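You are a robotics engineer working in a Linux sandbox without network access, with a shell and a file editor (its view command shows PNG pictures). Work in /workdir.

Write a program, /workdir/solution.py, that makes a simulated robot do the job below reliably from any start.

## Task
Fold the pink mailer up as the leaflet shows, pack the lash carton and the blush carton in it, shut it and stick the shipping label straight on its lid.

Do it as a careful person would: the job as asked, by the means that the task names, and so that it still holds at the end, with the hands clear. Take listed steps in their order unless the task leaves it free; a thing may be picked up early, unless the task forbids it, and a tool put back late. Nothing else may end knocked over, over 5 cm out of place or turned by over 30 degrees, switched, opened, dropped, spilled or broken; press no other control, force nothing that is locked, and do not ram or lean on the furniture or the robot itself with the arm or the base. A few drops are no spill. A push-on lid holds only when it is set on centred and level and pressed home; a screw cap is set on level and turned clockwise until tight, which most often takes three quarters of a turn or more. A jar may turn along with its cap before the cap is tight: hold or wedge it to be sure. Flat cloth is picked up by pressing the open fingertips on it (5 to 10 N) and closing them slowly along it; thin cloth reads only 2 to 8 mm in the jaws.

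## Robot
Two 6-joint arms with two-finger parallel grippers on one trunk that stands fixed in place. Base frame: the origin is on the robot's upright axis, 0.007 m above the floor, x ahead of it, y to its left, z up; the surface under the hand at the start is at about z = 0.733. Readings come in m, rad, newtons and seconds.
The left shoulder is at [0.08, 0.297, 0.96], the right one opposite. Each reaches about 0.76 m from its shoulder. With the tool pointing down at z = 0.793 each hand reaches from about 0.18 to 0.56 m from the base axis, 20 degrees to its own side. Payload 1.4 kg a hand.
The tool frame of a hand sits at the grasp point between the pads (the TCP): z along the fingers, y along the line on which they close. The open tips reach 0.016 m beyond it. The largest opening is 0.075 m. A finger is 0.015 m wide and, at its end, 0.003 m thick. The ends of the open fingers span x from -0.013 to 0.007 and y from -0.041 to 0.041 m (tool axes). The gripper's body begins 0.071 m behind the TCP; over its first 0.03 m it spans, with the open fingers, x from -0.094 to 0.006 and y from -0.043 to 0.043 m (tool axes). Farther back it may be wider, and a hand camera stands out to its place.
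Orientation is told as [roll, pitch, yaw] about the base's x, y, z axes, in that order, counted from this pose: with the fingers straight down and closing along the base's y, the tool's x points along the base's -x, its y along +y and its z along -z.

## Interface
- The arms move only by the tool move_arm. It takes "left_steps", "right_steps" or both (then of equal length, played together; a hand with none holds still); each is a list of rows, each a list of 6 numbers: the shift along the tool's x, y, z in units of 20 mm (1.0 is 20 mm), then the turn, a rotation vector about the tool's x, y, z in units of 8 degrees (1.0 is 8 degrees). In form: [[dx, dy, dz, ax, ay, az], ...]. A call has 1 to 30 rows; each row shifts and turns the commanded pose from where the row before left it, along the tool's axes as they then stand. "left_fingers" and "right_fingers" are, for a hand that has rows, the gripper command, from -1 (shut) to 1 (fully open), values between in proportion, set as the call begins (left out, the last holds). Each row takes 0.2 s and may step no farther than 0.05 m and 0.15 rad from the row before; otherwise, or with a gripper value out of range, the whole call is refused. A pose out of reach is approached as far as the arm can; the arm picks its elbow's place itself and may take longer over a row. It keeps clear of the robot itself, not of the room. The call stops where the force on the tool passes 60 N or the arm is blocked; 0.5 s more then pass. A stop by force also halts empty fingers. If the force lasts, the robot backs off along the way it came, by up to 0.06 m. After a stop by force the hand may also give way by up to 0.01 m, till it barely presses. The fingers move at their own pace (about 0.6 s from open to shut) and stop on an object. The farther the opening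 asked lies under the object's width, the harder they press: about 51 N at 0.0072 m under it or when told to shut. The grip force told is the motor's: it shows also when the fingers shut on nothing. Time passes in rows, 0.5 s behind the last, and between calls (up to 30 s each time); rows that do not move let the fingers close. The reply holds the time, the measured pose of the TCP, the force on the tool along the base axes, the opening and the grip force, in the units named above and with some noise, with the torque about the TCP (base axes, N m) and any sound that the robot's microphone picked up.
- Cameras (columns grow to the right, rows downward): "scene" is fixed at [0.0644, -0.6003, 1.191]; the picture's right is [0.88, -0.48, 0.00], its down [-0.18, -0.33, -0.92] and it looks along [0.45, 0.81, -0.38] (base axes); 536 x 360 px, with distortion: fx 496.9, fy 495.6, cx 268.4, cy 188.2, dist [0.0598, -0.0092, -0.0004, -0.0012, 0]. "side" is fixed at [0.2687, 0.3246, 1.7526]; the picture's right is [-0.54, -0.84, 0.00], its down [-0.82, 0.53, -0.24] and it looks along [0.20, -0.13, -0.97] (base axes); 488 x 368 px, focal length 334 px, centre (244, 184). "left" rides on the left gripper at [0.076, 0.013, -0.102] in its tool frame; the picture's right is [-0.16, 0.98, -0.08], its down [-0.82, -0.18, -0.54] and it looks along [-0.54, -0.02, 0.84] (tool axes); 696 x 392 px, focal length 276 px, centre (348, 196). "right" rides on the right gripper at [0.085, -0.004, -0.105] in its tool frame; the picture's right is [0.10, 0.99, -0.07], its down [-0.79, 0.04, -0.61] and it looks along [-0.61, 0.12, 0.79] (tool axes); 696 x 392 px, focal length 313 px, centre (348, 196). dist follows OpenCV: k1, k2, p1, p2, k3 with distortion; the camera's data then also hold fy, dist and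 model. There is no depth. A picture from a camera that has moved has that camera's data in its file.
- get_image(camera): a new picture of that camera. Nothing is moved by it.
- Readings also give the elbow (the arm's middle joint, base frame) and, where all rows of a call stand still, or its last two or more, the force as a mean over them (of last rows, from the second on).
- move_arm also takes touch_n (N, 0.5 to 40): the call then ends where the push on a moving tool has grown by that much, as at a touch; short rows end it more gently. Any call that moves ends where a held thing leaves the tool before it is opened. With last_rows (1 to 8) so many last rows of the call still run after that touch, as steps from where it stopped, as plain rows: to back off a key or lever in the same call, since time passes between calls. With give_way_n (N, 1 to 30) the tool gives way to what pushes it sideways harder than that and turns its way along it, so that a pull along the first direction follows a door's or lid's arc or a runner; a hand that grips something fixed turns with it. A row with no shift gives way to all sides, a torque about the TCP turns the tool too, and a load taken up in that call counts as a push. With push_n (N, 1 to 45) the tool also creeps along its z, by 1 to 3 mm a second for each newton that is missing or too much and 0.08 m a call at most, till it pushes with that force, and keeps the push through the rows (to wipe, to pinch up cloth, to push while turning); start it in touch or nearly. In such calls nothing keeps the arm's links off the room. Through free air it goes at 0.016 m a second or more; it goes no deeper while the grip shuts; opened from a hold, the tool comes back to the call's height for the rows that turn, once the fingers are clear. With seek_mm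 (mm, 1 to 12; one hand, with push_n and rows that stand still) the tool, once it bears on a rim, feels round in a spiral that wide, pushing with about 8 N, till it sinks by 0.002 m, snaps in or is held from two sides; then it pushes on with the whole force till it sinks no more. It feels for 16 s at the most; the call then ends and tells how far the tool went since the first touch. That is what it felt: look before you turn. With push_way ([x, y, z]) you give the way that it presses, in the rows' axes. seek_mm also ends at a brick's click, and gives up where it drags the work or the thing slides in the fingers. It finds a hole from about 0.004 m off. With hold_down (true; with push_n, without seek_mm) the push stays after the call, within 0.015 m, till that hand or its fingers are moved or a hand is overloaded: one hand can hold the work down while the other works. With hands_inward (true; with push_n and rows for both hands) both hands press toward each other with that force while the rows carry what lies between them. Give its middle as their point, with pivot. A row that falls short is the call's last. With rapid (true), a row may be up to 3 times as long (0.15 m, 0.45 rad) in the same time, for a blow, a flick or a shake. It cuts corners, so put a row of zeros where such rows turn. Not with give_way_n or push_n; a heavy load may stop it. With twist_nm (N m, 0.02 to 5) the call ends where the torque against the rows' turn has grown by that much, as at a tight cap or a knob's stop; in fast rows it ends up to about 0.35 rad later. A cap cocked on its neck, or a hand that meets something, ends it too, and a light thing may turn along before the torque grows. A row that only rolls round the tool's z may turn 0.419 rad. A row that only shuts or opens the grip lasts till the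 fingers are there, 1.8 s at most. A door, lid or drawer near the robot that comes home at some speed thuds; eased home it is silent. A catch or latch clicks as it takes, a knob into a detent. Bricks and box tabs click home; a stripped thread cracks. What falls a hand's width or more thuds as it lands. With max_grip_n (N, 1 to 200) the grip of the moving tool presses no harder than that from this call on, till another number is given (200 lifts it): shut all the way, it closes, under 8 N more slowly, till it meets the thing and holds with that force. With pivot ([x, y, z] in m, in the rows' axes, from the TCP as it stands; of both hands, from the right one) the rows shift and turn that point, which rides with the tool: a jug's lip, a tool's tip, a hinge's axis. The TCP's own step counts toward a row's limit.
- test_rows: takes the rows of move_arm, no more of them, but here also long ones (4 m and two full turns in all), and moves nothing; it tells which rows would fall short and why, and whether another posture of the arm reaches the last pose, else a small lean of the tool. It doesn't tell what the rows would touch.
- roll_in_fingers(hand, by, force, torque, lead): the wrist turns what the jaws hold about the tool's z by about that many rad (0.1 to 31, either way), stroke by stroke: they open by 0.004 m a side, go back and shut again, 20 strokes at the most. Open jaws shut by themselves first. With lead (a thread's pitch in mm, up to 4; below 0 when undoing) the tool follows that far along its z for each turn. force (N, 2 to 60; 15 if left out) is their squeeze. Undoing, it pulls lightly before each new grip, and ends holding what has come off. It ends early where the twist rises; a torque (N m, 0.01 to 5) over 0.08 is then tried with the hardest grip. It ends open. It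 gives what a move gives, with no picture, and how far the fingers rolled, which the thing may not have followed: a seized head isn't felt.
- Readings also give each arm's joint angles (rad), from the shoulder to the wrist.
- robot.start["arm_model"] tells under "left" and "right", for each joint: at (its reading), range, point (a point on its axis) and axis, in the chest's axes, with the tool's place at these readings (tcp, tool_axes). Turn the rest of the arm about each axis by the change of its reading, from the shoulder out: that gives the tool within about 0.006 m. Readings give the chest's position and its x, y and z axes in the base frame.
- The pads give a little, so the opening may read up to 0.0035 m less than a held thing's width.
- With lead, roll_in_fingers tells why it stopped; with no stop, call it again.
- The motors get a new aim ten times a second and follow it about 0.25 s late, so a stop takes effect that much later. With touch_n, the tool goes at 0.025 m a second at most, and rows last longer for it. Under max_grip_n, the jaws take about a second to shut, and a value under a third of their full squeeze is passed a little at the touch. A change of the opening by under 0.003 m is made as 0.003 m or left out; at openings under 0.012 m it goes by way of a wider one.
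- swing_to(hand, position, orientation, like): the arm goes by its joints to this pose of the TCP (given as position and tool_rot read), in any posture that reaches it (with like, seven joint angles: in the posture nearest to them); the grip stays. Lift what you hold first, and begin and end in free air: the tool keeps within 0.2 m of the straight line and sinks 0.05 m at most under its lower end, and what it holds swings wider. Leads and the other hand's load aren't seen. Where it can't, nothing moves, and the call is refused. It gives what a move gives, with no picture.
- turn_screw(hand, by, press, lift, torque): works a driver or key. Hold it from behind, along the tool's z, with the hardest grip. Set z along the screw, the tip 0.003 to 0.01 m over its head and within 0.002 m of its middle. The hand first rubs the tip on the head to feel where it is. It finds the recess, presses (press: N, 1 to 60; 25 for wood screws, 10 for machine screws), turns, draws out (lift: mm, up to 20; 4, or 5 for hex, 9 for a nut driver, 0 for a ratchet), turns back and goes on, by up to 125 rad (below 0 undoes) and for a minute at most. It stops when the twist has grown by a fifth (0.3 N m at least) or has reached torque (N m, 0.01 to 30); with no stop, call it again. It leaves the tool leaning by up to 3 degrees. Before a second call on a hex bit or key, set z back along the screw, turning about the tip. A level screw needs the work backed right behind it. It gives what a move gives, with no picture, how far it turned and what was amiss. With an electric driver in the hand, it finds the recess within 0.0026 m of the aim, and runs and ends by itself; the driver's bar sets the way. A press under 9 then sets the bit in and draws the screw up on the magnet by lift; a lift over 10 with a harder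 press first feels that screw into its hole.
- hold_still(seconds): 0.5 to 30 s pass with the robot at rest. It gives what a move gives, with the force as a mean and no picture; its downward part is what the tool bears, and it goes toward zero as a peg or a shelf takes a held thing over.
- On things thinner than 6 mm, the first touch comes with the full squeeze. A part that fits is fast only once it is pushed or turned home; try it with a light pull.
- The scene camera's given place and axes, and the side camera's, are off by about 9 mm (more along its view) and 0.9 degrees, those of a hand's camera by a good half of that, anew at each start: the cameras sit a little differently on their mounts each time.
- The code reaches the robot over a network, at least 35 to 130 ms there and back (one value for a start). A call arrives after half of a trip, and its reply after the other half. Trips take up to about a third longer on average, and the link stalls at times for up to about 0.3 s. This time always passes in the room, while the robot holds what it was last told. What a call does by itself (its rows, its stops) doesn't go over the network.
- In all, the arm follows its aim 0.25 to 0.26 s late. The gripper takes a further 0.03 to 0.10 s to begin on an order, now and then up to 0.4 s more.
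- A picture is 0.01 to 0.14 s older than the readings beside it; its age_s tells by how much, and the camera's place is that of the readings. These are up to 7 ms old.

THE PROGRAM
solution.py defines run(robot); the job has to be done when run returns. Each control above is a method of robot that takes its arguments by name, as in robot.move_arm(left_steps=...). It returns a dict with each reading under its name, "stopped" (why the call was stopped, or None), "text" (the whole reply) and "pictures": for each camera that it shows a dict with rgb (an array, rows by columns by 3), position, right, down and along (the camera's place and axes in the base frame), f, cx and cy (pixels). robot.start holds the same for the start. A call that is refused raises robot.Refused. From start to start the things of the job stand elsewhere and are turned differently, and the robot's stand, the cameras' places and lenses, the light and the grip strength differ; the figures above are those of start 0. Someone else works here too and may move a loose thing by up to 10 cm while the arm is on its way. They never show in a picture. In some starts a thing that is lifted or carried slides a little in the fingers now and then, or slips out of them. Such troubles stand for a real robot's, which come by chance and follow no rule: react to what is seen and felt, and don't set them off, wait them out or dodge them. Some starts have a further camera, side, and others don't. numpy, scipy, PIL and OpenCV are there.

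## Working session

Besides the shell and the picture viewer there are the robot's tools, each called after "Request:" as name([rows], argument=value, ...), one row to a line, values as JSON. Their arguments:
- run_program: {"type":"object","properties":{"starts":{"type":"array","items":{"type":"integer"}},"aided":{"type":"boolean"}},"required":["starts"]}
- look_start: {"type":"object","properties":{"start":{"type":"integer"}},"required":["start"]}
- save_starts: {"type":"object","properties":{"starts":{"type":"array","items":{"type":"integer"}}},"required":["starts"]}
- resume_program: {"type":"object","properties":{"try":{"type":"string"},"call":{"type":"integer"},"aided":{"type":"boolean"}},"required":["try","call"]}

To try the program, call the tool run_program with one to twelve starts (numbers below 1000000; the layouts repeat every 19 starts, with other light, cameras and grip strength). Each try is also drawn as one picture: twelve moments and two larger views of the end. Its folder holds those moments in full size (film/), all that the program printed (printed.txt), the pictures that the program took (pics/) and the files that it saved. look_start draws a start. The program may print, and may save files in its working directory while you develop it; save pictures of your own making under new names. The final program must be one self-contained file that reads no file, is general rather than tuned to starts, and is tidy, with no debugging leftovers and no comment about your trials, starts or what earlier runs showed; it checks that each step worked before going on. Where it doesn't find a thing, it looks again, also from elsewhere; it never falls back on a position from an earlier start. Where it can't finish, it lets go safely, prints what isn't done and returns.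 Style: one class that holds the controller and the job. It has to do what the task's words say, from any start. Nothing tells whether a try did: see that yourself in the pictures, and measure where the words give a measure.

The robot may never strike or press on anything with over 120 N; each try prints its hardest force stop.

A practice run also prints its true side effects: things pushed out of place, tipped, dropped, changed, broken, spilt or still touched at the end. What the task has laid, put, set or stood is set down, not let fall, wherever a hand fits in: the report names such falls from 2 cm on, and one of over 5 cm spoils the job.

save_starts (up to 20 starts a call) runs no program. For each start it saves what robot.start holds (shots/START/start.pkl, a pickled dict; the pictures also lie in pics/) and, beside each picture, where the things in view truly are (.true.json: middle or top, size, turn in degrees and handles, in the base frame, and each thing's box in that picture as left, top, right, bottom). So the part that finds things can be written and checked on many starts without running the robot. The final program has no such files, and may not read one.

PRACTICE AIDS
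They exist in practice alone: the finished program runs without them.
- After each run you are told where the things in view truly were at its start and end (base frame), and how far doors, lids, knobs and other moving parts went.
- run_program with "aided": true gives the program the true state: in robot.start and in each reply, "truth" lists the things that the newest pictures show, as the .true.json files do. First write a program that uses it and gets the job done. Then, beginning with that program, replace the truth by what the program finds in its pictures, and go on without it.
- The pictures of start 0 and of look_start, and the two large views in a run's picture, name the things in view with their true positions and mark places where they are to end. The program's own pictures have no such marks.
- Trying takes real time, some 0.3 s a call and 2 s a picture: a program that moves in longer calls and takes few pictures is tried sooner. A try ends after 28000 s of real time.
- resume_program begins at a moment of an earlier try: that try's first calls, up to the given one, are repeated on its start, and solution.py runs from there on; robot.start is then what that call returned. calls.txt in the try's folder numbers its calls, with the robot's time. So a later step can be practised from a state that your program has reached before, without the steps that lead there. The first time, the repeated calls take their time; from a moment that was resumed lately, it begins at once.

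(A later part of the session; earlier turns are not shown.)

```bash
cd /workdir && cat src/d_plan.py src/e_fold.py
```

```text
    # ---------------------------------------------------------------- making room

    def feeder_gap(self, balls):
        """How far the nearest of the balls is from the feeder and its label."""
        return np.inf if self.label is None else block_gap(balls, self.label @ pose((0, 28, -37)), (61, 71, 38))

    def ease(self, hand, *points):
        """How far, roughly in mm, path points stay from the arm's limits, its body and the feeder; 25 is ample."""
        least = 25
        for tip, _ in points:
            joints, room = arm_joints(hand, tip @ pose(-TIP))
            frames = arm_frames(hand, joints)
            least = min(least, 100 * room - 7, body_gap(frames), self.feeder_gap(arm_balls(frames)))
        return least

    def plan_places(self):
        """Chooses the mailer's pose for each stage: as far right as the feeder lets it and the right hand be."""
        def first_clear(x, heading, least, most, points, margin):
            for y in np.arange(least, most + 1, 10):
                frame = level_pose(x, y, self.table, (heading - 90) * DEG)
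                if self.feeder_gap(np.c_[carry(frame, points), np.zeros(len(points))]) > margin:
                    break
            return frame

        depth = np.clip(carry(self.box, OUTLINE)[:, 0].max() - 295, 345, 400)
        self.places = {"flat": first_clear(depth, 10, max(0, self.middle), 160, OUTLINE, 35),
                       "right": first_clear(420, 0, 50, 220, RIGHT_SWEEP, 26),
                       "left": first_clear(415, 2, 30, 110, [(206, -60, 0), (190, 60, 0)], 42)}
        for x in (425, 440, 455):
            self.places["walls"] = first_clear(x, 2, 40, 150, OUTLINE, 50)
            if self.table_margin(carry(self.places["walls"], (-160, -82, 0))) > 25:
                break

    def room_for(self, name, frame, size):
        """How far a carton at a frame is from all that the blank will sweep, the other carton and the table's edge."""
        points = carry(frame, [(x, y, 0) * np.r_[size, 0] for x in (-0.5, 0, 0.5) for y in (-0.5, 0.5)])
        other, other_size = self.cartons["blush" if name == "lash" else "lash"]
        hubs = np.array([carry(place, HUB) for place in (self.box, *self.places.values())])
        return min(np.linalg.norm(points[:, None] - hubs, axis=2).min() - 260, self.table_margin(points) - 10,
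                   block_gap(np.c_[points, np.zeros(6)], other, np.r_[other_size / 2, 20]) - 35)

    def in_nook(self, hand, nook, facing, poses):
        """The path on which a fingertip goes down by a nook of the blank, bears into it and takes it through poses."""
        seat, out = np.array([*nook[:2], 0]), slant(90, nook[2])
        inward = unit(unit([*facing[:2], 0] - seat) - 0.5 * out)

        def point(frame, off=0, z=0, press=0, squeeze=0, lead=0):
            place = carry(frame, seat + off * out + [0, 0, z])
            x, y = place[:2] - [60, 300 * SIDE[hand]]
            rot = hand_rot(-4 * SIDE[hand], min(0, 470 - np.hypot(x, y)) / 6, np.arctan2(y, x) / DEG / 2)
            return spot(BASE, place, rot, lead + frame[:3, :3] @ (squeeze * inward - [0, 0, press]))

        path = [point(poses[0], 9, z) for z in (70, 10)] + [point(poses[0], 9, 0, 1), point(poses[0], 7, 0, 4), point(poses[0], 0, 0, 4, 1)]
        path += [point(b, 0, 0, 4, 1, 4 * unit(carry(b, seat) - carry(a, seat))) for a, b in zip(poses, poses[1:])]
        return path + [point(poses[-1], 10, 0, 1, -1), point(poses[-1], 22, 15), point(poses[-1], 22, 70)]

    def slide_blank(self, target):
        """Takes the flat blank between two fingertips and slides it toward a pose, as far as one stroke goes."""
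        swing, start, end = wrap(yaw_of(target) - yaw_of(self.box)), carry(self.box, HUB), carry(target, HUB)
        strokes = []
        for part in {np.clip(swing, -limit * DEG, limit * DEG) for limit in (0, 25, 40, 55, 75)}:
            poses = []
            for share in np.linspace(0, 1, 7):
                nearer = 35 * share * min(1, abs(swing - share * part) / 0.4)
                hub = start + min(1, 1.5 * share) * (end - start) - [nearer, 0, 0]
                poses.append(level_pose(*hub, yaw_of(self.box) + share * part) @ pose(-HUB))
            for pair in NOOKS:
                left, right = sorted(pair, key=lambda nook: -poses[3][1, :2] @ nook[:2])
                paths = {"left": self.in_nook("left", left, right, poses), "right": self.in_nook("right", right, left, poses)}
                abreast = min(frame[1, :2] @ unit(np.subtract(left[:2], right[:2])) for frame in poses)
                ease = min(self.ease(hand, *path[::3]) for hand, path in paths.items()) if abreast > 0.5 else -200
                ease = min(ease, 2 * self.table_margin([tip[:3, 3] for path in paths.values() for tip, _ in path[2:-3]]) - 10)
                strokes.append((min(ease, 10) + 20 * abreast + 25 * abs(part) - 20 * (part == 0), paths, poses[-1]))
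        score, paths, self.box = max(strokes, key=lambda stroke: stroke[0])
        self.move(fingers={hand: 0 for hand in SIDE}, speed=200, **{hand: path[:2] for hand, path in paths.items()})
        self.settle(*SIDE, within=2); status(self, "over", *SIDE)
        self.move(speed=100, **{hand: path[2:-3] for hand, path in paths.items()}); status(self, f"slid {score:.0f} to {yaw_of(self.box) / DEG + 90:.0f}", *SIDE)
        for _ in range(2):
            lags = {hand: (self.goal[hand][0] - self.tip(hand))[:3, 3] * [1, 1, 0] for hand in SIDE}
            if max(map(np.linalg.norm, lags.values())) > 10:
                self.move(**{hand: [(self.goal[hand][0], self.goal[hand][1] + [np.clip(0.18 * lag, -6, 6), (0, 0, 0)])]
                             for hand, lag in lags.items()}); status(self, "slid on", *SIDE)
        self.move(**{hand: path[-3:] for hand, path in paths.items()})

    def bring_blank(self):
        """Slides the flat blank until it lies with its lid away from the robot and its left back ear in reach."""
        target = self.places["flat"]
        for stroke in range(10):
            off = (self.box - target)[:2, 3]
            if (abs(wrap(yaw_of(target) - yaw_of(self.box))) < (6 + stroke) * DEG and -25 < off[1] < 60 and off[0] > -15
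                    and carry(self.box, (-147, 88, 0))[0] < 480 + 2 * stroke):
                return
            self.slide_blank(target)
            relocate(self)
        raise RuntimeError("the flat mailer could not be slid into place")

    # ---------------------------------------------------------------- path points on the mailer

    def near(self, hand, place, along, camera=(0, -1, 0), push=(0, 0, 0), pad=(0, 0, 0), on=BASE, at=None):
        """A path point in the mailer's frame, given for the left hand and mirrored for the right.

        pad leads from place to the middle of the jaws; on is a panel's frame that carries it all along.
        """
        mirror = np.diag([SIDE[hand], 1, 1])
        flip = mirror @ on[:3, :3]
        rot = aimed(flip @ along, flip @ camera)
        shift = rot[:, 1] * np.sign(rot[:, 1] @ flip @ pad) * np.linalg.norm(pad)
        return spot(self.box, mirror @ carry(on, place) + shift, rot, mirror @ push, None if at is None else mirror @ at)

    def panel(self, name, **angles):
        """A panel's frame in the mailer's, with some creases at other angles; wing stands for the left wing."""
        return folded({**self.angles, **angles, "left wing": angles.get("wing", 0)})[name]

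    def place_of(self, hand):
        """Where a hand's fingertips are in the mailer's frame, mirrored for the right hand."""
        return carry(invert(self.box), self.tip(hand)[:3, 3]) * [SIDE[hand], 1, 1]

    def lag(self, hand):
        """How far a hand's fingertips are from their goal, along the base's axes."""
        return (self.tip(hand) - self.goal[hand][0])[:3, 3]

    def shifted(self, hand, by):
        """The path point, without a push, that lies by so much (mailer's axes, mirrored) from the hand's goal."""
        return pose(self.box[:3, :3] @ (np.array([SIDE[hand], 1, 1]) * by)) @ self.goal[hand][0], SLACK

    def rise(self, hand, height=110):
        """Path points that take the load off a hand and raise it clear of the walls."""
        return [self.shifted(hand, (0, 0, 0)), self.shifted(hand, (0, -10, max(0, height - self.place_of(hand)[2])))]

    def stand_by(self, hand, y=-10):
        return self.near(hand, (-200, y, 150), slant(20, 25), slant(90, -120))

    def on_floor(self, z, press=0):
        return self.near("right", (0, 26, z), slant(32, 2), slant(90, -192), (0, 0, -press))

    def hold_floor(self):
        """Presses the mailer's floor on the table with the right hand's shut fingers."""
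        self.move(fingers={"right": 0}, speed=200, right=[self.on_floor(z) for z in (60, 10, 4)] + [self.on_floor(4, 25)]); status(self, "hold", "right")

    def let_go(self, hand, back, width=30):
        """Takes the load off a hand, opens it to width and draws it back."""
        if self.load[hand].any():
            self.move(**{hand: [self.shifted(hand, (0, 0, 0))]})
        self.move(fingers={hand: width}, **{hand: [self.shifted(hand, by) for by in ((0, 0, 0), (0, 0, 0), back)]})

    def grip(self, hand, force=200):
        """Shuts the jaws where they are; gives the width of what they hold."""
        self.move(fingers={hand: 0}, squeeze=force, **{hand: [self.goal[hand]] * (2 if force > 50 else 4)})
        return self.opening(hand)

    # ---------------------------------------------------------------- folding the tray

    def by_edge(self, hand, crease, y, pitch=0.0):
        """Gives a function for path points on arcs about the crease of a side panel that lies flat."""
        def arc(radius, angle, lean, inward=0, lift=0, pad=0, z=0):
            c, s = np.cos(angle * DEG), np.sin(angle * DEG)
            return self.near(hand, (crease - radius * c, y, z + radius * s), slant(lean, 0) + [0, pitch, 0], pad=(pad, 0, 0),
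                             push=(inward * c + lift * s, 0, lift * c - inward * s))
        return arc

    def prise(self, hand, arc, length, top=46):
        """Bends a flat side panel up by its cut edge, so that it stays ajar."""
        self.move(fingers={hand: 0}, speed=200, **{hand: [arc(length + 8, 0, 3, z=z) for z in (60, 8)]})
        path = [arc(length + 8, 0, 3, 0, -4)] * 2 + [arc(length + 4, 0, 3, 3, -4), arc(length, 0, 3, 6, -4), arc(length, 0, 3, 5.5, -1)]
        path += [arc(length, a, 3 - 0.4 * a, 5.5, 1.6 * min(1, a / 13)) for a in np.array([0, 0.1, 0.25, 0.5, 0.75, 1]) * top]
        self.move(speed=100, **{hand: path})
        status(self, "V", hand)
        self.move(fingers={hand: 0}, **{hand: [arc(length + 2, top - 6, -10), arc(length + 20, top - 16, 5)]})

    def pinch(self, hand, arc, length, depth=26):
        """Gets a finger under a panel that is ajar and pinches it."""
        self.move(fingers={hand: 30}, **{hand: [arc(length + 20, 16, 35, pad=15), arc(length + 12, 0, 48, pad=15, z=10)]})
        status(self, "before", hand)
        self.move(speed=60, **{hand: [arc(length - 10, 0, 48, 1, 0, 15, z=9)]})
        status(self, "in", hand)
        self.move(speed=80, **{hand: [arc(length - 14, 28, 48, 2, 1, 15), arc(length - depth, 42, 48, 1, 1, 15)]})
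        status(self, "under", hand)
        self.move(fingers={hand: 0}, squeeze=200, speed=40, **{hand: [arc(length - depth, 42, 48)]})
        status(self, "grip", hand)
        return self.opening(hand) > 1

    def on_front_wall(self, hand, angle, push=(0, 0, 0), back=0, lift=0, x=-45, lean=30, draw=1 / 3, at=None):
        """The path point at which a hand has the front wall between its jaws."""
        along = slant(90, 90 - lean)
        return self.near(hand, (x, -82.5, CARD / 2) - back * along, along, (-1, 0, 0), push,
                         on=pose((0, -lift * draw, lift)) @ folded({"front": angle})["front"], at=at)

    def on_wing(self, wall, lid=0, push=(0, 0, 0), depth=0, lift=0, tilt=0, dip=30, rake=11, gap=0, at=None):
        """The path point at which the left hand has the lid's wing between its jaws, the floor tilted about its front edge."""
        frame = pose((0, -56.5 - lift / 3, lift), turn(0, tilt * DEG)) @ pose((0, 56.5, 0))
        frame = frame @ folded({"back": wall - tilt, "lid": lid})["lid"]
        along = turn(1, rake * DEG) @ slant(90, -dip)
        return self.near("left", (-96, 184, CARD / 2) + depth * along, along, (0, -1, 0), push, (0, 0, gap / 2), frame, at)

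    def take_ear(self, wall, pitch):
        """Pinches a wall's left ear; gives a function for path points that swing the wall."""
        way = PANELS[wall][1][1]
        for _ in range(4):
            self.prise("left", self.by_edge("left", -95, 82 * way), 52)
            if self.pinch("left", self.by_edge("left", -95, 90 * way, pitch), 52):
                break
        else:
            raise RuntimeError("no ear")
        grasp = invert(self.box) @ self.tip("left")

        def point(angle, push=(0, 0, 0), back=0):
            tip = folded({wall: angle})[wall] @ grasp @ pose((0, 0, -back))
            return spot(self.box, tip[:3, 3], tip[:3, :3], push)
        return point

    def bend_back_wall(self, target):
        """Bends the back wall up a little by its left ear, and draws the blank by that ear to a pose."""
        self.hold_floor()
        ear = self.take_ear("back", -0.2)
        self.move(left=[ear(15, (0, -0.5, 2)), ear(35, (0, -1, 1.5)), ear(58, (0, -1, 1)), ear(58, (0, 0, -3))]); status(self, 58, "left"); snap(self, "l")
        self.move(left=[ear(30, (0, 0, -1))])
        self.move(speed=200, right=[self.on_floor(4), self.on_floor(60)]); status(self, "free", "left")
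        self.box = target
        self.move(speed=120, left=[ear(30)], right=[self.on_floor(60)])
        self.settle("left", within=3); status(self, "drawn", "left")
        self.hold_floor()
        self.move(fingers={"left": 26}, left=[ear(30, back=back) for back in (0, 0, 0, 50)]); status(self, "off", "left")

    def raise_front_wall(self):
        """Pulls the front wall up by its left ear and takes it over with the right hand."""
        ear = self.take_ear("front", 0.45)
        self.move(left=[ear(15, (0, 0.5, 2)), ear(32, (0, 1, 1.5)), ear(52, (0, 1, 1)), ear(52, (0, 0, -3))]); status(self, 50, "left")
        self.move(fingers={"right": 34}, speed=200, right=self.rise("right", 80) + [self.on_front_wall("right", 56, back=66)]); status(self, "over", "left")
        self.move(speed=100, right=[self.on_front_wall("right", 50, back=55), self.on_front_wall("right", 50)]); snap(self, "f")
        self.grip("right"); status(self, "pinch", "right")
        self.move(fingers={"left": 26}, left=[ear(50, back=back) for back in (0, 0, 0, 50)]); status(self, "off", "left")
        wall = lambda angle, press=0: self.on_front_wall("right", angle, (0, 0, -press), at=(-30, O('ay', -15), 0))
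        self.move(right=[wall(70, 6)] + [wall(O('fw', 130), 6)] * 4, left=[self.shifted("left", (-30, 0, 20))]); status(self, "bent", "right"); snap(self, "r t")
        self.move(right=[wall(90, 2), wall(64)])

    def raise_back_wall(self):
        """Swings the blank up by a wing of its lid, pinches that wing and creases the back wall between both hands."""
        wall = lambda *a, **k: self.on_front_wall("right", *a, **k)
        low = lambda x, y, z: self.near("left", (x, y, z), slant(53, 5), pad=(0, 0, 36))
        self.box = self.box @ pose((0, -30, 0))
        self.move(fingers={"left": 72}, speed=200, right=[wall(46)],
                  left=[self.shifted("left", (-20, 0, 40)), low(-190, 170, 70), low(-175, 185, 14)]); status(self, "by", "left")
        self.move(speed=100, left=[low(-96, 190, 14)]); status(self, "in", "left")
        for front, lift, tilt, angle, dip, rake, gap, away in (
                (46, 5, 8, 36, -4, 27, 24, 0), (50, 10, 22, 55, 10, 22, 6, 0), (54, 15, 37, 74, 22, 15, 6, 15), (56, 15, 48, 90, 30, 11, 6, 15)):
            self.box, pull = self.box @ pose((0, away, 0)), 1.3 * slant(180 + angle, 90)
            self.move(fingers={"left": gap + 3}, left=[self.on_wing(angle, 0, pull, 0, lift, tilt, dip, rake, gap)],
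                      right=[wall(front, 0.3 * pull, lift=lift)]); status(self, "swung", "left", "right")
        self.grip("left"); status(self, "lid", "left", "right")
        depth = self.place_of("left")[0] + 96 + self.place_of("right")[0] + 45

        def bend(*steps):
            paths = {"left": [], "right": []}
            for front, lift, tilt, angle, lid, pull, press in steps:
                push = np.array([0, -pull, -press])
                at = (-25, 20, 70 + lift + 1.5 * tilt) if lift else carry(folded({"back": angle})["back"], (-70, 112, 0))
                paths["left"].append(self.on_wing(angle, lid, push, depth, lift, tilt, at=at))
                paths["right"].append(wall(front, -push, lift=lift, at=at) if lift else wall(front, (0, pull, -3)))
            self.move(**paths); status(self, f"bend {steps[-1][3:]}", "left", "right"); snap(self, "l")

        bend((62, 25, 30, 96, 0, 4.5, 2.5), (66, 38, 10, 104, 0, 4.5, 2.5), (66, 48, -12, 124, 0, 4.5, 1.5))
        bend((62, 0, 0, 130, -12, O('p1', 2), O('p2', 7)))
        bend((62, 0, 0, 140, -42, 0, 13))
        bend((62, 0, 0, 148, -50, 0, 26))
        self.note(self.robot.hold_still(seconds=9)); status(self, "held", "left", "right")
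        bend((62, 0, 0, 135, -45, 0, 7), (62, 0, 0, 100, -26, 0.5, 0))
        self.move(fingers={"left": 40}, left=[self.on_wing(94, -24, depth=depth - out) for out in (0, 0, 60)]); status(self, "off", "left")

    def holding(self, hand, angle, press=0, lift=0, back=0):
        """The path point at which a hand holds the mailer by its front wall."""
        return self.on_front_wall(hand, angle, (0, 0, -press), back + 6, lift, -40, 40, 0, (-25, -48, 0))

    def hold_front_wall(self, hand, target=None):
        """Pinches the front wall, takes the mailer to a pose and presses it on the table with that wall upright."""
        angle = self.angles["front"]
        self.move(fingers={hand: 34}, speed=200, **{hand: [self.aside(hand), self.holding(hand, angle, lift=25, back=35), self.holding(hand, angle)]})
        self.grip(hand); status(self, "grip", hand)
        if target is not None:
            up, self.box = self.holding(hand, angle - 5, lift=8), target
            self.move(**{hand: [up] + [self.holding(hand, angle - 5, lift=8)] * 2})
        self.move(speed=80, **{hand: [self.holding(hand, angle, 2), self.holding(hand, 90, 12.5)]}); status(self, "hold", hand)

    def leave_front_wall(self, hand):
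        self.let_go(hand, (-30, 0, 55), 34)
        self.move(speed=200, **{hand: [self.aside(hand)]})

    def fold_ear(self, hand, wall):
        way, name = 1 if wall == "back" else -1, f"left {wall} ear"
        keys = ((self.angles[wall], 46, -10, -72), (88, 49, 50, -42), (88, 48, 84, -97), (85, 51, 87, -87)) if way > 0 else (
            (self.angles[wall], 45, 50, -150), (86, 45, 35, -140), (84, 40, 18, -128), (80, 34, 5, -120))

        def point(angle, pull=0, gap=4, up=0, radius=39):
            tilt, lean, heading, camera = (np.interp(angle, (0, 55, 95, 140), values) for values in zip(*keys))
            frame = folded({wall: tilt, name: angle})[name]
            return self.near(hand, carry(frame, (-95 - radius, way * (76 + 7 * way), -gap)) + [0, 0, up], slant(lean, heading), slant(90, camera), frame[:3, :3] @ [pull / 4, 0, pull])
        start = min(40, self.angles[f"{hand} {wall} ear"])
        self.move(fingers={hand: 0}, speed=200, **{hand: [point(0, 0, 5, 60, 90), point(min(0, start), 0, 19 + 5 * way, 6, 72), point(start, 0, 19 + 5 * way, 4)]}); status(self, "at", hand)
        self.move(speed=100, **{hand: [point(a, 0.6 + a / 50) for a in (15, 35, 55, 75, 95)]}); status(self, 90, hand)
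        self.move(speed=100, **{hand: [point(120, 2.8)] + [point(150, 3.2)] * 3}); status(self, 140, hand); snap(self, "t")
        self.move(**{hand: [point(125, 1), point(100, up=8), point(75, up=14), point(60, gap=14, up=16)]}); status(self, "off", hand)
        self.move(**{hand: [self.shifted(hand, (-70, 0, 30))]})

    def on_strip(self, hand, outer, ridge, radius, lean, pull=0, gap=0, z=-3, pitch=0.55):
        frame = folded({"left outer": outer, "left top": ridge / 2, "left inner": ridge / 2})["left inner"]
        return self.near(hand, carry(frame, (-168 - radius, -12, z)), slant(lean, 0) + [0, pitch, 0], push=frame[:3, :3] @ [0, 0, pull], pad=(-gap / 2, 0, 0))

    def right_back_wall(self, hand):
        """Pulls the back wall upright by the ear that is folded in."""
        ear = carry(folded({"left back ear": self.angles[hand + " back ear"]})["left back ear"], (-128, 88, CARD / 2))

        def point(wall, back=0, *push):
            return self.near(hand, ear - back * along, along, (0, 0, 1), *push, on=self.panel("back", back=wall))

        along, wall = unit((0.1, -1, -0.6)), self.angles["back"]
        self.move(fingers={hand: 34}, speed=200, **{hand: [point(wall, back) for back in (60, 45, 0)]}); status(self, "astride", hand)
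        self.grip(hand, 10)
        self.move(**{hand: [point(100, 0, (0, -0.7, -2))] * 3}); status(self, "pulled", hand)
        self.move(fingers={hand: 34}, **{hand: [point(96, back) for back in (0, 0, 60)]})

    def lift_side(self, hand):
        """Takes a side's strip between the jaws while the other hand lifts the mailer, and bends it up at its foot."""
        def point(outer, ridge, lift=0, pull=0, gap=0, back=0):
            frame, along = folded({"left outer": outer, "left top": ridge / 2, "left inner": ridge / 2})["left inner"], unit((1, 0.6, 0))
            return self.near(hand, (-205, -12, CARD / 2) - back * along, along, push=frame[:3, :3] @ [-pull, 0, lift], pad=(0, 0, gap / 2), on=frame)
        low = lambda x, z: self.near(hand, (x, -12, z), slant(50, 0) + [0, 0.6, 0], pad=(0, 0, 33))
        other = OTHER[hand]
        slack = 90 if self.angles[other + " inner"] > 60 else O('sl', 56)
        self.move(fingers={hand: 66}, speed=200, **{hand: [low(-255, 80), low(-250, 10)]}); status(self, "by", hand)
        self.move(**{other: [self.holding(other, slack, lift=O('up', 42))]}); status(self, "lifted", other); snap(self, "F")
        self.move(speed=100, **{hand: [low(-200, 10)]}); status(self, "at", hand)
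        self.move(speed=80, **{other: [self.holding(other, slack), self.holding(other, 90, 12.5)]})
        self.move(fingers={hand: 0}, squeeze=200, **{hand: [point(10, 28, 1, 1, 50), point(16, 24, 2, 1, 20), point(22, 18, 3, 1)]}); status(self, "pinch", hand, other)
        self.move(**{hand: [point(a, r, O('lf', 3.5), O('pl', 1.5)) for a, r in ((36, 10), (55, 5), (75, 3), (92, 3), (92, 3), (92, 3))]}); status(self, "up", hand, other); snap(self, "f")
        self.move(**{hand: [point(70, 0, 1), point(50, 0)]})
        self.move(fingers={hand: 30}, **{hand: [point(50, 0, back=back) for back in (0, 0, 45)]}); status(self, "off", hand, other)

    def roll_side(self, hand):
        point = lambda *a, **k: self.on_strip(hand, *a, **k)
        self.heard = []
        outer, ridge = self.angles[f"{hand} outer"], self.angles[f"{hand} top"] + self.angles[f"{hand} inner"]
        self.move(fingers={hand: 0}, **{hand: [point(outer, ridge, 85, 40, z=-22), point(outer, ridge, 33, 46, z=-18)]}); status(self, "under", hand)
        self.move(**{hand: [point(a, 4, 33, 46 - (a - 55) * 0.75, (a - 45) / 25) for a in (62, 76, 90)]}); status(self, "up", hand); snap(self, "f")
        self.move(fingers={hand: 64}, **{hand: [point(90, 12, 37, 18, 1.8, g) for g in (10, 37, 64)]}); status(self, "open", hand)
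        self.move(**{hand: [point(90, a, 42, 18, 4, 64) for a in (30, 55)]}); status(self, 55, hand)
        self.move(fingers={hand: 58}, **{hand: [point(90, a, 38, 8, 4, 58) for a in (80, 105)]}); status(self, 105, hand); snap(self, "f")
        astride = lambda z, gap, press=0, y=-12, pitch=0.55: self.near(hand, (-100 + gap / 2, y, z), (0, pitch, -1), push=(0, 0, -press))
        for gap, z, press in ((48, 39, 5), (38, 26, 5), (29, 17, 1)):
            self.move(fingers={hand: gap}, squeeze=200, **{hand: [astride(z, gap, press, 12 - gap / 2, 0.8 - gap / 200)]}); status(self, gap, hand)
        self.move(fingers={hand: 0}, squeeze=16, **{hand: [astride(20, 10, -1, 2, 0.7)] * 3}); status(self, "soft", hand)
        for press in (14, 22, 30):
            self.move(fingers={hand: 0}, squeeze=7, **{hand: [astride(12, 10, press, 2, 0.7)] * 3}); status(self, f"pressed {press}", hand)
            if any("click" in sound for sound in self.heard):
                break
        self.move(**{hand: [astride(14, 10, 0, 2, 0.7)]})

    def press_ridge(self, hand):
        """Presses the tabs of a rolled side home."""
        point = lambda z, press=0: self.near(hand, (-89, -8, z), (0.08, 0.45, -1), (-1, 0, 0), (0, 0, -press))
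        self.move(fingers={hand: 0}, speed=200, **{hand: [self.aside(hand), point(90), point(74)]})
        for press in (6, 15, 25):
            self.move(**{hand: [point(66, press)] * 2}); status(self, press, hand)
        self.move(speed=200, **{hand: [point(68), point(100), self.aside(hand)]}); status(self, "off")
```

```bash
cd /workdir && cat src/f_lid.py src/f_pack.py src/g_label.py dev/e10.py
```

```text
    # ---------------------------------------------------------------- the lid

    def aside(self, hand):
        """A path point beside the tray from which the hand can go in clear of the open lid."""
        return self.near(hand, (-180, -50, 120), slant(40, 0), (-1, -0.4, 0))

    def turned(self, hand):
        """A path point beside the tray, half way round from aside to the hand's pose at the wing."""
        return self.near(hand, (-190, 20, 130), slant(45, 0))

    def behind_wing(self, hand, lid, angle, push=0, gap=3, radius=41, width=66, y=168, pitch=0.0):
        """The path point at which a hand's open jaws are astride the wing, with the rear finger on its outside."""
        frame = self.panel("left wing", lid=lid + 2.5 * push * np.cos(angle * DEG), wing=angle)
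        force = frame[:3, :3] @ [-push * max(0, 0.4 - angle / 200) * (radius > 0), 0, push]
        return self.near(hand, carry(frame, (-87.2 - radius, y + angle / 12, -gap)), slant(42, 0) + [0, pitch, 0], (1, 0, 0), force, (0, width / 2, 0))

    def raise_lid(self, hand):
        """Pushes the lid upright from behind."""
        lid = self.angles["lid"]
        point = lambda angle, push, gap, radius=-12: self.behind_wing(hand, angle, 0, push, gap, radius, y=190, pitch=0.15)
        self.move(fingers={hand: 66}, speed=200, **{hand: [self.turned(hand), point(lid, 0, 22, 70), point(lid, 0, 22)]}); status(self, "at", hand)
        self.move(speed=100, **{hand: [point(lid / 2, 3, 3), point(0, 4, 3), point(7, 4, 3)]}); status(self, "pushed", hand)
        self.move(**{hand: [point(0, 0, 20), point(0, 0, 22, 80)]}); status(self, "off", hand)

    def fold_wing(self, hand):
        """Pushes a wing round with one finger and squeezes it on the lid, so that it springs back to square."""
        point = lambda *args: self.behind_wing(hand, self.angles["lid"], *args)
        self.move(fingers={hand: 66}, speed=200, **{hand: [self.turned(hand), point(0, 0, 22, 85), point(0, 0, 20)]}); status(self, "at", hand); snap(self, "t")
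        self.move(speed=100, **{hand: [point(a, 4) for a in (15, 40, 65, 90)]}); status(self, 90, hand); snap(self, "t")
        self.move(speed=100, **{hand: [point(a, 3) for a in (115, 135)]}); status(self, 135, hand); snap(self, "t f")
        self.move(fingers={hand: 0}, squeeze=200, **{hand: [point(a, 0, 2, 38, w) for a, w in ((135, 50), (145, 26), (170, 10), (170, 10))]}); status(self, 170, hand); snap(self, "t")
        self.move(fingers={hand: 66}, **{hand: [point(170, 0, 2, 38, 10), point(150, 0, 2, 34, 36), point(120, 0, 2, 34, 66), point(80, 0, 40, 34, 66), self.turned(hand), self.aside(hand)]}); status(self, "off", hand)

    def fold_tuck(self, hand):
        def point(angle, lid, back=0):
            along = slant(90, -65)
            return self.near(hand, (-55, 258, CARD / 2) - back * along, along, (-1, 0, 0), on=self.panel("tuck", lid=lid, tuck=angle))
        lid = self.angles["lid"]
        self.move(fingers={hand: 36}, speed=200, **{hand: [self.near(hand, (-170, 10, 220), slant(35, 10), (-1, 0, 0)), self.near(hand, (-115, carry(self.panel("lid"), (0, 270, 0))[1], 215), slant(30, 0), (-1, 0, 0)), point(0, lid)]}); status(self, "at", hand)
        self.grip(hand)
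        self.move(**{hand: [point(a, -5) for a in (20, 45, 70, 92)]}); status(self, 90, hand)
        self.move(**{hand: [point(70, -3), point(45, 0)]}); status(self, 45, hand)
        self.move(fingers={hand: 36}, **{hand: [point(45, 0, back) for back in (0, 0, 50)]}); status(self, "off", hand)
        self.angles.update(lid=0, tuck=44)

    def shut_lid(self, hand):
        """Takes the corner of lid and tuck between the jaws, swings it in behind the front wall and presses the lid home."""
        def point(panel, radius, lid, tuck, pitch, width, press, gap=0, push=0):
            place = carry(self.panel(panel, lid=lid, tuck=tuck), (-20, 229.2 + radius, -gap))
            return self.near(hand, place, slant(pitch, 90) + [0.42, 0, 0], (-1, 0, 0), (0, push * O('tp', 1), -press), (0, np.sign(radius) * width / 2, 0))
        on_tuck = lambda lid, tuck, pitch, press, push=0, gap=0: point("tuck", 46, lid, tuck, pitch, 66, press, gap, push)
        on_lid = lambda lid, pitch, width, press, gap=0: point("lid", -34, lid, 0, pitch, width, press, gap)
        other, lid, tuck = OTHER[hand], self.angles["lid"], self.angles["tuck"]
        behind = lambda x=-55, y=64.5, z=40, push=0: self.near(other, (x, y, z), slant(42, 0), push=(0, -push * O('bp', 1), 0))
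        self.move(fingers={other: 0}, speed=200, **{other: [behind(-150, 75, 80), behind(y=75), behind()]})
        self.settle(other); status(self, "behind", other)
        self.move(fingers={hand: 66}, **{hand: [point("tuck", 75, lid, tuck, 25, 66, 0, 20), on_tuck(lid, tuck, 20, 0, gap=12)]}); self.settle(hand); status(self, "over", hand)
        self.move(speed=80, **{hand: [on_tuck(6, 55, 15, 2), on_tuck(8, 72, 10, 4, 0.5), on_tuck(6, 88, 5, 6, 2.2)], other: [behind(), behind(), behind(push=0.8)]}); status(self, 88, hand)
        self.move(speed=80, **{hand: [on_tuck(5, 100, -3, 6.5, 3), on_tuck(5, 112, -8, 6.5, 3)], other: [behind(push=1.2)]}); status(self, "bent", hand); snap(self, "L", 1.2, (0, 0, 120))
        self.move(fingers={hand: 44}, squeeze=200, **{hand: [on_lid(10, -10, 44, 3)] * 2, other: [behind()]}); status(self, "grip", hand); snap(self, "L", 1.2, (0, 0, 120))
        self.move(speed=80, **{hand: [on_lid(a, a - 20, 44, 5) for a in (20, 35, 50)]}); status(self, 50, hand); snap(self, "L", 1.2, (0, 0, 120))
        self.move(speed=80, **{hand: [on_lid(a, a - 20, 44, 5) for a in (60, 68)]}); status(self, 68, hand); snap(self, "L", 1.2, (0, 0, 120))
        self.move(fingers={hand: 48}, **{hand: [on_lid(70, 12, 48, 4.5)]}); status(self, 70, hand); snap(self, "L", 1.2, (0, 0, 120))
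        self.move(fingers={hand: 70}, **{hand: [on_lid(72, 0, 70, 4.5)]}); status(self, 72, hand); snap(self, "L", 1.2, (0, 0, 120))
        self.move(speed=60, **{hand: [on_lid(91, 10, 70, 8)]}); status(self, "shut", hand)
        self.note(self.robot.hold_still(seconds=7)); status(self, "held", hand)
        self.move(**{hand: [on_lid(91, 10, 70, 0, gap) for gap in (0, 70)]}); status(self, "off", hand)


    # ---------------------------------------------------------------- the cartons

    def on_carton(self, frame, grasp, up=0, press=0):
        """The path point for the left hand that has a carton in its jaws; grasp tells its lean and place along it."""
        return spot(frame, (grasp[1], 0, 8 + up), aimed(slant(grasp[0], 0), (-1, 0, 0)), (0, 0, -press))

    def choose_grasp(self, name):
        """The carton's frame, turned so that the fingers lean along its x, and the grasp that suits the arm best."""
        frame, size = self.cartons[name]
        other, other_size = self.cartons["blush" if name == "lash" else "lash"]

        def merit(option):
            turned, (lean, along), short = option
            fingers = np.c_[carry(turned, [(along, side * (size[1] / 2 + 15), 0) for side in (-1, 1)]), [8, 8]]
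            return (min(self.ease("left", *(self.on_carton(*option[:2], up) for up in (0, 40))),
                        15 + block_gap(fingers, other, np.r_[other_size / 2, 20])) - abs(lean - 18) / 2 - short)

        return max(((frame @ level_pose(0, 0, 0, yaw * DEG), (lean, 8 - short - 0.55 * (size[0] - size[1])), short)
                    for yaw in range(0, 360, 180 if name == "lash" else 90)
                    for lean in range(0, 49, 6) for short in (0, 16)), key=merit)[:2]

    def pick_carton(self, name):
        """Lifts a carton a little off the table; gives the grasp, or None if the jaws don't hold it."""
        size = self.find_carton(name)[1]
        frame, grasp = self.choose_grasp(name)
        self.move(fingers={"left": min(75, size[1] + 24)}, speed=200, left=[self.on_carton(frame, grasp, up) for up in (50, 25)])
        self.settle("left", within=2); status(self, f"over {grasp}", "left")
        self.move(speed=80, left=[self.on_carton(frame, grasp)])
        self.grip("left", 8); status(self, "grip", "left")
        if not self.holds(name):
            self.move(fingers={"left": 75}, left=[self.on_carton(frame, grasp)] * 3)
        self.move(left=[self.on_carton(frame, grasp, 32)]); status(self, "up", "left")
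        return grasp if self.holds(name) else None

    def holds(self, name):
        return -9 < self.opening("left") - self.cartons[name][1][1] < 7

    def set_carton_down(self, name, frame, grasp, way):
        """Carries the held carton along path points and sets it down at a frame; tells whether it stayed in the jaws."""
        for point in way:
            self.move(left=[point])
            if not self.holds(name):
                self.cartons[name] = (pose((*self.tip("left")[:2, 3], self.table)), self.cartons[name][1])
                return False
        self.move(speed=40, left=[self.on_carton(frame, grasp, 2), self.on_carton(frame, grasp, 0, 1)]); status(self, "down", "left")
        self.cartons[name] = (frame, self.cartons[name][1])
        self.move(fingers={"left": self.opening("left") + 10}, left=[self.on_carton(frame, grasp, up) for up in (0, 0, 0, 85)])
        return True

    def park_carton(self, name, grasp):
        """Sets the held carton down where it is out of the way and easy to take again."""
        size, here = self.cartons[name][1], self.tip("left")[:3, 3]

        def merit(frame):
            points = self.on_carton(frame, grasp), self.on_carton(frame, (18, grasp[1]))
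            return min(self.room_for(name, frame, size), self.ease("left", *points)) - np.linalg.norm(frame[:3, 3] - here) / 100

        frame = max((level_pose(x, y, self.table, np.arctan2(y - 300, x - 60))
                     for x in range(280, 620, 20) for y in range(240, 620, 20)), key=merit)
        return self.set_carton_down(name, frame, grasp, [self.on_carton(frame, grasp, 32)])

    def clear_room(self):
        """Moves the cartons that lie where the blank is going to be."""
        for _ in range(5):
            name = min(CARTONS, key=lambda key: self.room_for(key, *self.cartons[key]))
            if self.room_for(name, *self.cartons[name]) > -12:
                break
            grasp = self.pick_carton(name)
            if grasp:
                self.park_carton(name, grasp)

    def pack_carton(self, name, x, slide):
        """Lays a carton in the tray at x, coming in by slide farther left; tells whether it got there."""
        grasp = self.pick_carton(name)
        if grasp and grasp[0] > 24:
            self.park_carton(name, grasp)
        if not grasp or grasp[0] > 24:
            return False
        way = [self.on_carton(self.box @ pose((*place, CARD)), grasp, up) for *place, up in (
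            (-220, -10, 40), (-170, -10, 78), (x - slide, 2, 78), (x - slide, 2, 6))]
        packed = self.set_carton_down(name, self.box @ pose((x, 2, CARD)), grasp, way)
        self.move(speed=200, left=[self.shifted("left", (0, 0, max(0, 95 - self.place_of("left")[2]))), way[1]])
        return packed

    def lean_lid_back(self, hand):
        """Bends the open lid back, which makes room for the wrist over the tray."""
        def point(angle, push=0, gap=4):
            frame = self.panel("lid", lid=angle)
            return self.near(hand, carry(frame, (-45, 205, CARD + gap)), (0.25, 0.55, -1), (-1, 0, 0), frame[:3, :3] @ [0, 0, -push])
        self.move(fingers={hand: 0}, speed=200, **{hand: [self.aside(hand), point(self.angles["lid"], gap=25)]})
        self.move(speed=100, **{hand: [point(a, 3.5) for a in (0, -20, -40, -50, -60, -60)]}); status(self, "back", hand)
        self.move(**{hand: [point(-20), point(0, gap=20), self.aside(hand)]}); status(self, "off", hand)

    # ---------------------------------------------------------------- the label

    def on_label(self, frame, dip, rake, back=0, up=0):
        """The path point at which the right hand has the label's near end between its jaws."""
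        tilt = turn(0, -dip * DEG)
        return spot(frame, (0, -29.5 - back, up), aimed(tilt @ slant(90, 90 + rake), tilt @ slant(90, rake)))

    def on_top(self, x, y, up, press=0):
        return self.near("left", (x, y, LID_TOP + up), slant(25, 0), (-1, 0, 0), (0, 0, -press))

    def take_label(self):
        """Pinches the label's free end and peels it off the feeder; gives its frame on the lid and the grasp's rake."""
        self.find_label()

        def merit(option):
            lid, dip, rake = option
            points = [self.on_label(self.label, dip, rake, 28), self.on_label(lid, 18, rake, 22, 4)]
            return min(self.ease("right", *points), 12) - (dip + abs(rake)) / 6

        lid, dip, rake = max(((self.box @ level_pose(0, 0, LID_TOP, yaw), dip, rake) for yaw in (0, np.pi)
                              for dip in (25, 35, 45, 55) for rake in range(-60, 61, 15)), key=merit)
        point = lambda *args: self.on_label(self.label, dip, rake, *args)
        self.move(fingers={"right": 26}, speed=200, right=[point(20, 75), point(30, 40), point(28)])
        self.settle("right"); status(self, f"before {dip} {rake} {merit((lid, dip, rake)):.0f}", "right")
        self.move(speed=60, right=[point()])
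        self.settle("right", within=2)
        self.grip("right"); status(self, "grip", "right")
        self.move(speed=60, right=[point(10, 70)])
        return lid, rake

    def lay_label(self, lid, rake):
        """Lines the held label up over the lid by the left camera, lays it on and presses it down."""
        point = lambda *args: self.on_label(lid, 18, rake, *args)
        self.move(fingers={"left": 75}, speed=120, right=[point(0, 70), point(-2, 40)],
                  left=[self.near("left", (-28, 12, 165), slant(8, 0), (-1, 0, 0))])
        self.settle("right"); status(self, "above", "right")
        self.look("left")
        self.move(fingers={"left": 0}, speed=50, right=[point(-2, 26), point(1, 14), point(3, 4)], left=[self.goal["left"]]); status(self, "down", "right")
        self.move(speed=100, left=[self.on_top(0, 15 * np.sign(lid[0, 1]), *step) for step in ((15,), (0,), (0, 8), (0, 8))]); status(self, "press", "left", "right")
        self.move(fingers={"right": 14}, speed=40, right=[point(3, 8)] * 3 + [point(24, 9)]); status(self, "out", "right")
        self.move(right=[point(22, 60), (self.box @ pose((110, 0, 0)) @ invert(self.box) @ point(22, 70)[0], SLACK)]); status(self, "away", "right")
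        self.move(speed=100, left=[self.on_top(0, 15 * np.sign(lid[0, 1]), up) for up in (0, 12)] + [
            self.on_top(x, y, *step) for x, y in ((0, -10), (-14, -30), (20, -30), (20, 30), (-14, 30))
            for step in ((12,), (0,), (0, 6), (0, 6), (0,), (12,))]); status(self, "dabbed", "left")
def relocate(j):
    for c in ([*j.fixed_eye,*SIDE] if not j.robot.rep else ['scene']): j.look(c)
    j.look('side' if 'side' in j.fixed_eye else 'scene'); status(j,'seen'); j.box=j.gauge@true_box(j.robot.T); j.box[2,3]=j.table; j.angles.update(true_angles(j.robot.T))
def true_pose(j,n):
    t=j.robot.T[n]; return j.gauge@level_pose(*np.array(t['centre'])*1e3,t['yaw']*DEG)
def cartons(j,rel=True):
    j.look('side' if 'side' in j.fixed_eye else 'scene')
    for n in('lash carton','blush carton','shipping label'):
        F=(invert(j.gauge@true_box(j.robot.T)) if rel else BASE)@true_pose(j,n); dprint('   ',n,F[:3,3].round(),round(yaw_of(F)/DEG),j.robot.T[n]['tilt'],end='')
    dprint()
CORNER={1:(257,559,4),2:(385,634,-12),3:(213,540,9),6:(375,487,-11),8:(197,513,14),12:(463,549,-15),17:(404,635,-11),18:(397,494,-10)}
def fake(j):
    def fc(self,n):
        F=true_pose(self,n+' carton'); F[2,3]=self.table; self.look_from(left=self.pointing('left',F[:3,3],95)); self.cartons[n]=F,np.array(self.robot.T[n+' carton']['size'][:2])*1e3; return self.cartons[n]
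    MailerJob.find_carton=fc; MailerJob.find_label=lambda s:s.look_from(right=s.pointing('right',s.label[:3,3],80))
    if j.corner is None:
        j.label=true_pose(j,'shipping label'); j.middle=np.clip(j.box[1,3],-100,100); x,y,a=CORNER.get(int(j.robot.opt.get('n',9)),(200,680,0)); j.corner=level_pose(x,y,j.table,a*DEG)
        for n in CARTONS: F=true_pose(j,n+' carton'); F[2,3]=j.table; j.cartons[n]=F,np.array(j.robot.T[n+' carton']['size'][:2])*1e3
def until(j,action,done,tries=3):
    for i in range(tries):
        action(); relocate(j)
        if done(): return
        dprint('RETRY')
    raise RuntimeError('step failed')
def steps(j):
    A=j.angles
    ears=lambda h:[until(j,lambda:j.fold_ear(h,w),lambda:A[f'{h} {w} ear']>50) for w in('back','front')]
    def plan():
        j.find_label(); j.plan_places(); dprint({k:v[:2,3].round().tolist() for k,v in j.places.items()},j.corner[:2,3]); j.clear_room(); cartons(j,False)
    yield 'room',plan
    yield 'placed',j.bring_blank
    def front():
        j.move(speed=250,**{h:[j.stand_by(h)] for h in SIDE}); j.bend_back_wall(j.places['walls'])
    yield 'ajar',front
    yield 'front',j.raise_front_wall
    yield 'back',lambda:(j.raise_back_wall(),j.leave_front_wall('right'))
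    for h in('right','left'):
        yield h[0]+'hold',lambda h=h:j.hold_front_wall(OTHER[h],j.places[h])
        yield h[0]+'ears',lambda h=h:(ears(h),A['back']<86 and j.right_back_wall(h))
        yield h[0]+'lift',lambda h=h:j.lift_side(h)
        yield h[0]+'side',lambda h=h:(j.roll_side(h),j.let_go(h,(0,-20,90),40))
        yield h[0]+'ridge',lambda h=h:(j.press_ridge(h),j.leave_front_wall(OTHER[h]))
    yield 'lash',lambda:(j.move(right=[j.near('right',(-260,-80,150),slant(20,25),slant(90,-120))]),any(j.pack_carton('lash',25,0) for _ in range(4)),cartons(j))
    yield 'blush',lambda:(any(j.pack_carton('blush',-51,8) for _ in range(4)),cartons(j))
    yield 'wing1',lambda:(j.hold_front_wall('right'),j.raise_lid('left'),relocate(j),j.fold_wing('left'),j.leave_front_wall('right'))
    yield 'wing2',lambda:(j.hold_front_wall('left'),j.fold_wing('right'))
    yield 'tuck',lambda:(j.fold_tuck('right'),j.leave_front_wall('left'))
    yield 'shut',lambda:(j.shut_lid('right'),j.move(speed=200,left=[j.shifted('left',(-40,10,0)),j.shifted('left',(-90,10,100)),j.stand_by('left')],right=[j.stand_by('right')]))
    yield 'label',lambda:(j.lay_label(*j.take_label()),j.move(speed=200,**{h:[j.stand_by(h)] for h in SIDE}),cartons(j))
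def make_tray(j):
    j.move(speed=250,**{h:[j.stand_by(h)] for h in SIDE}); r=j.robot.rep
    for i,k in enumerate(r.names):
        if k not in('lid','tuck') and 'wing' not in k: r.d.qpos[r.q[i]]=np.pi/2; r.relax[i]=9
    r.play(.3); j.note(j.robot.hold_still(seconds=.5)); relocate(j); keep(j,'tray')
```

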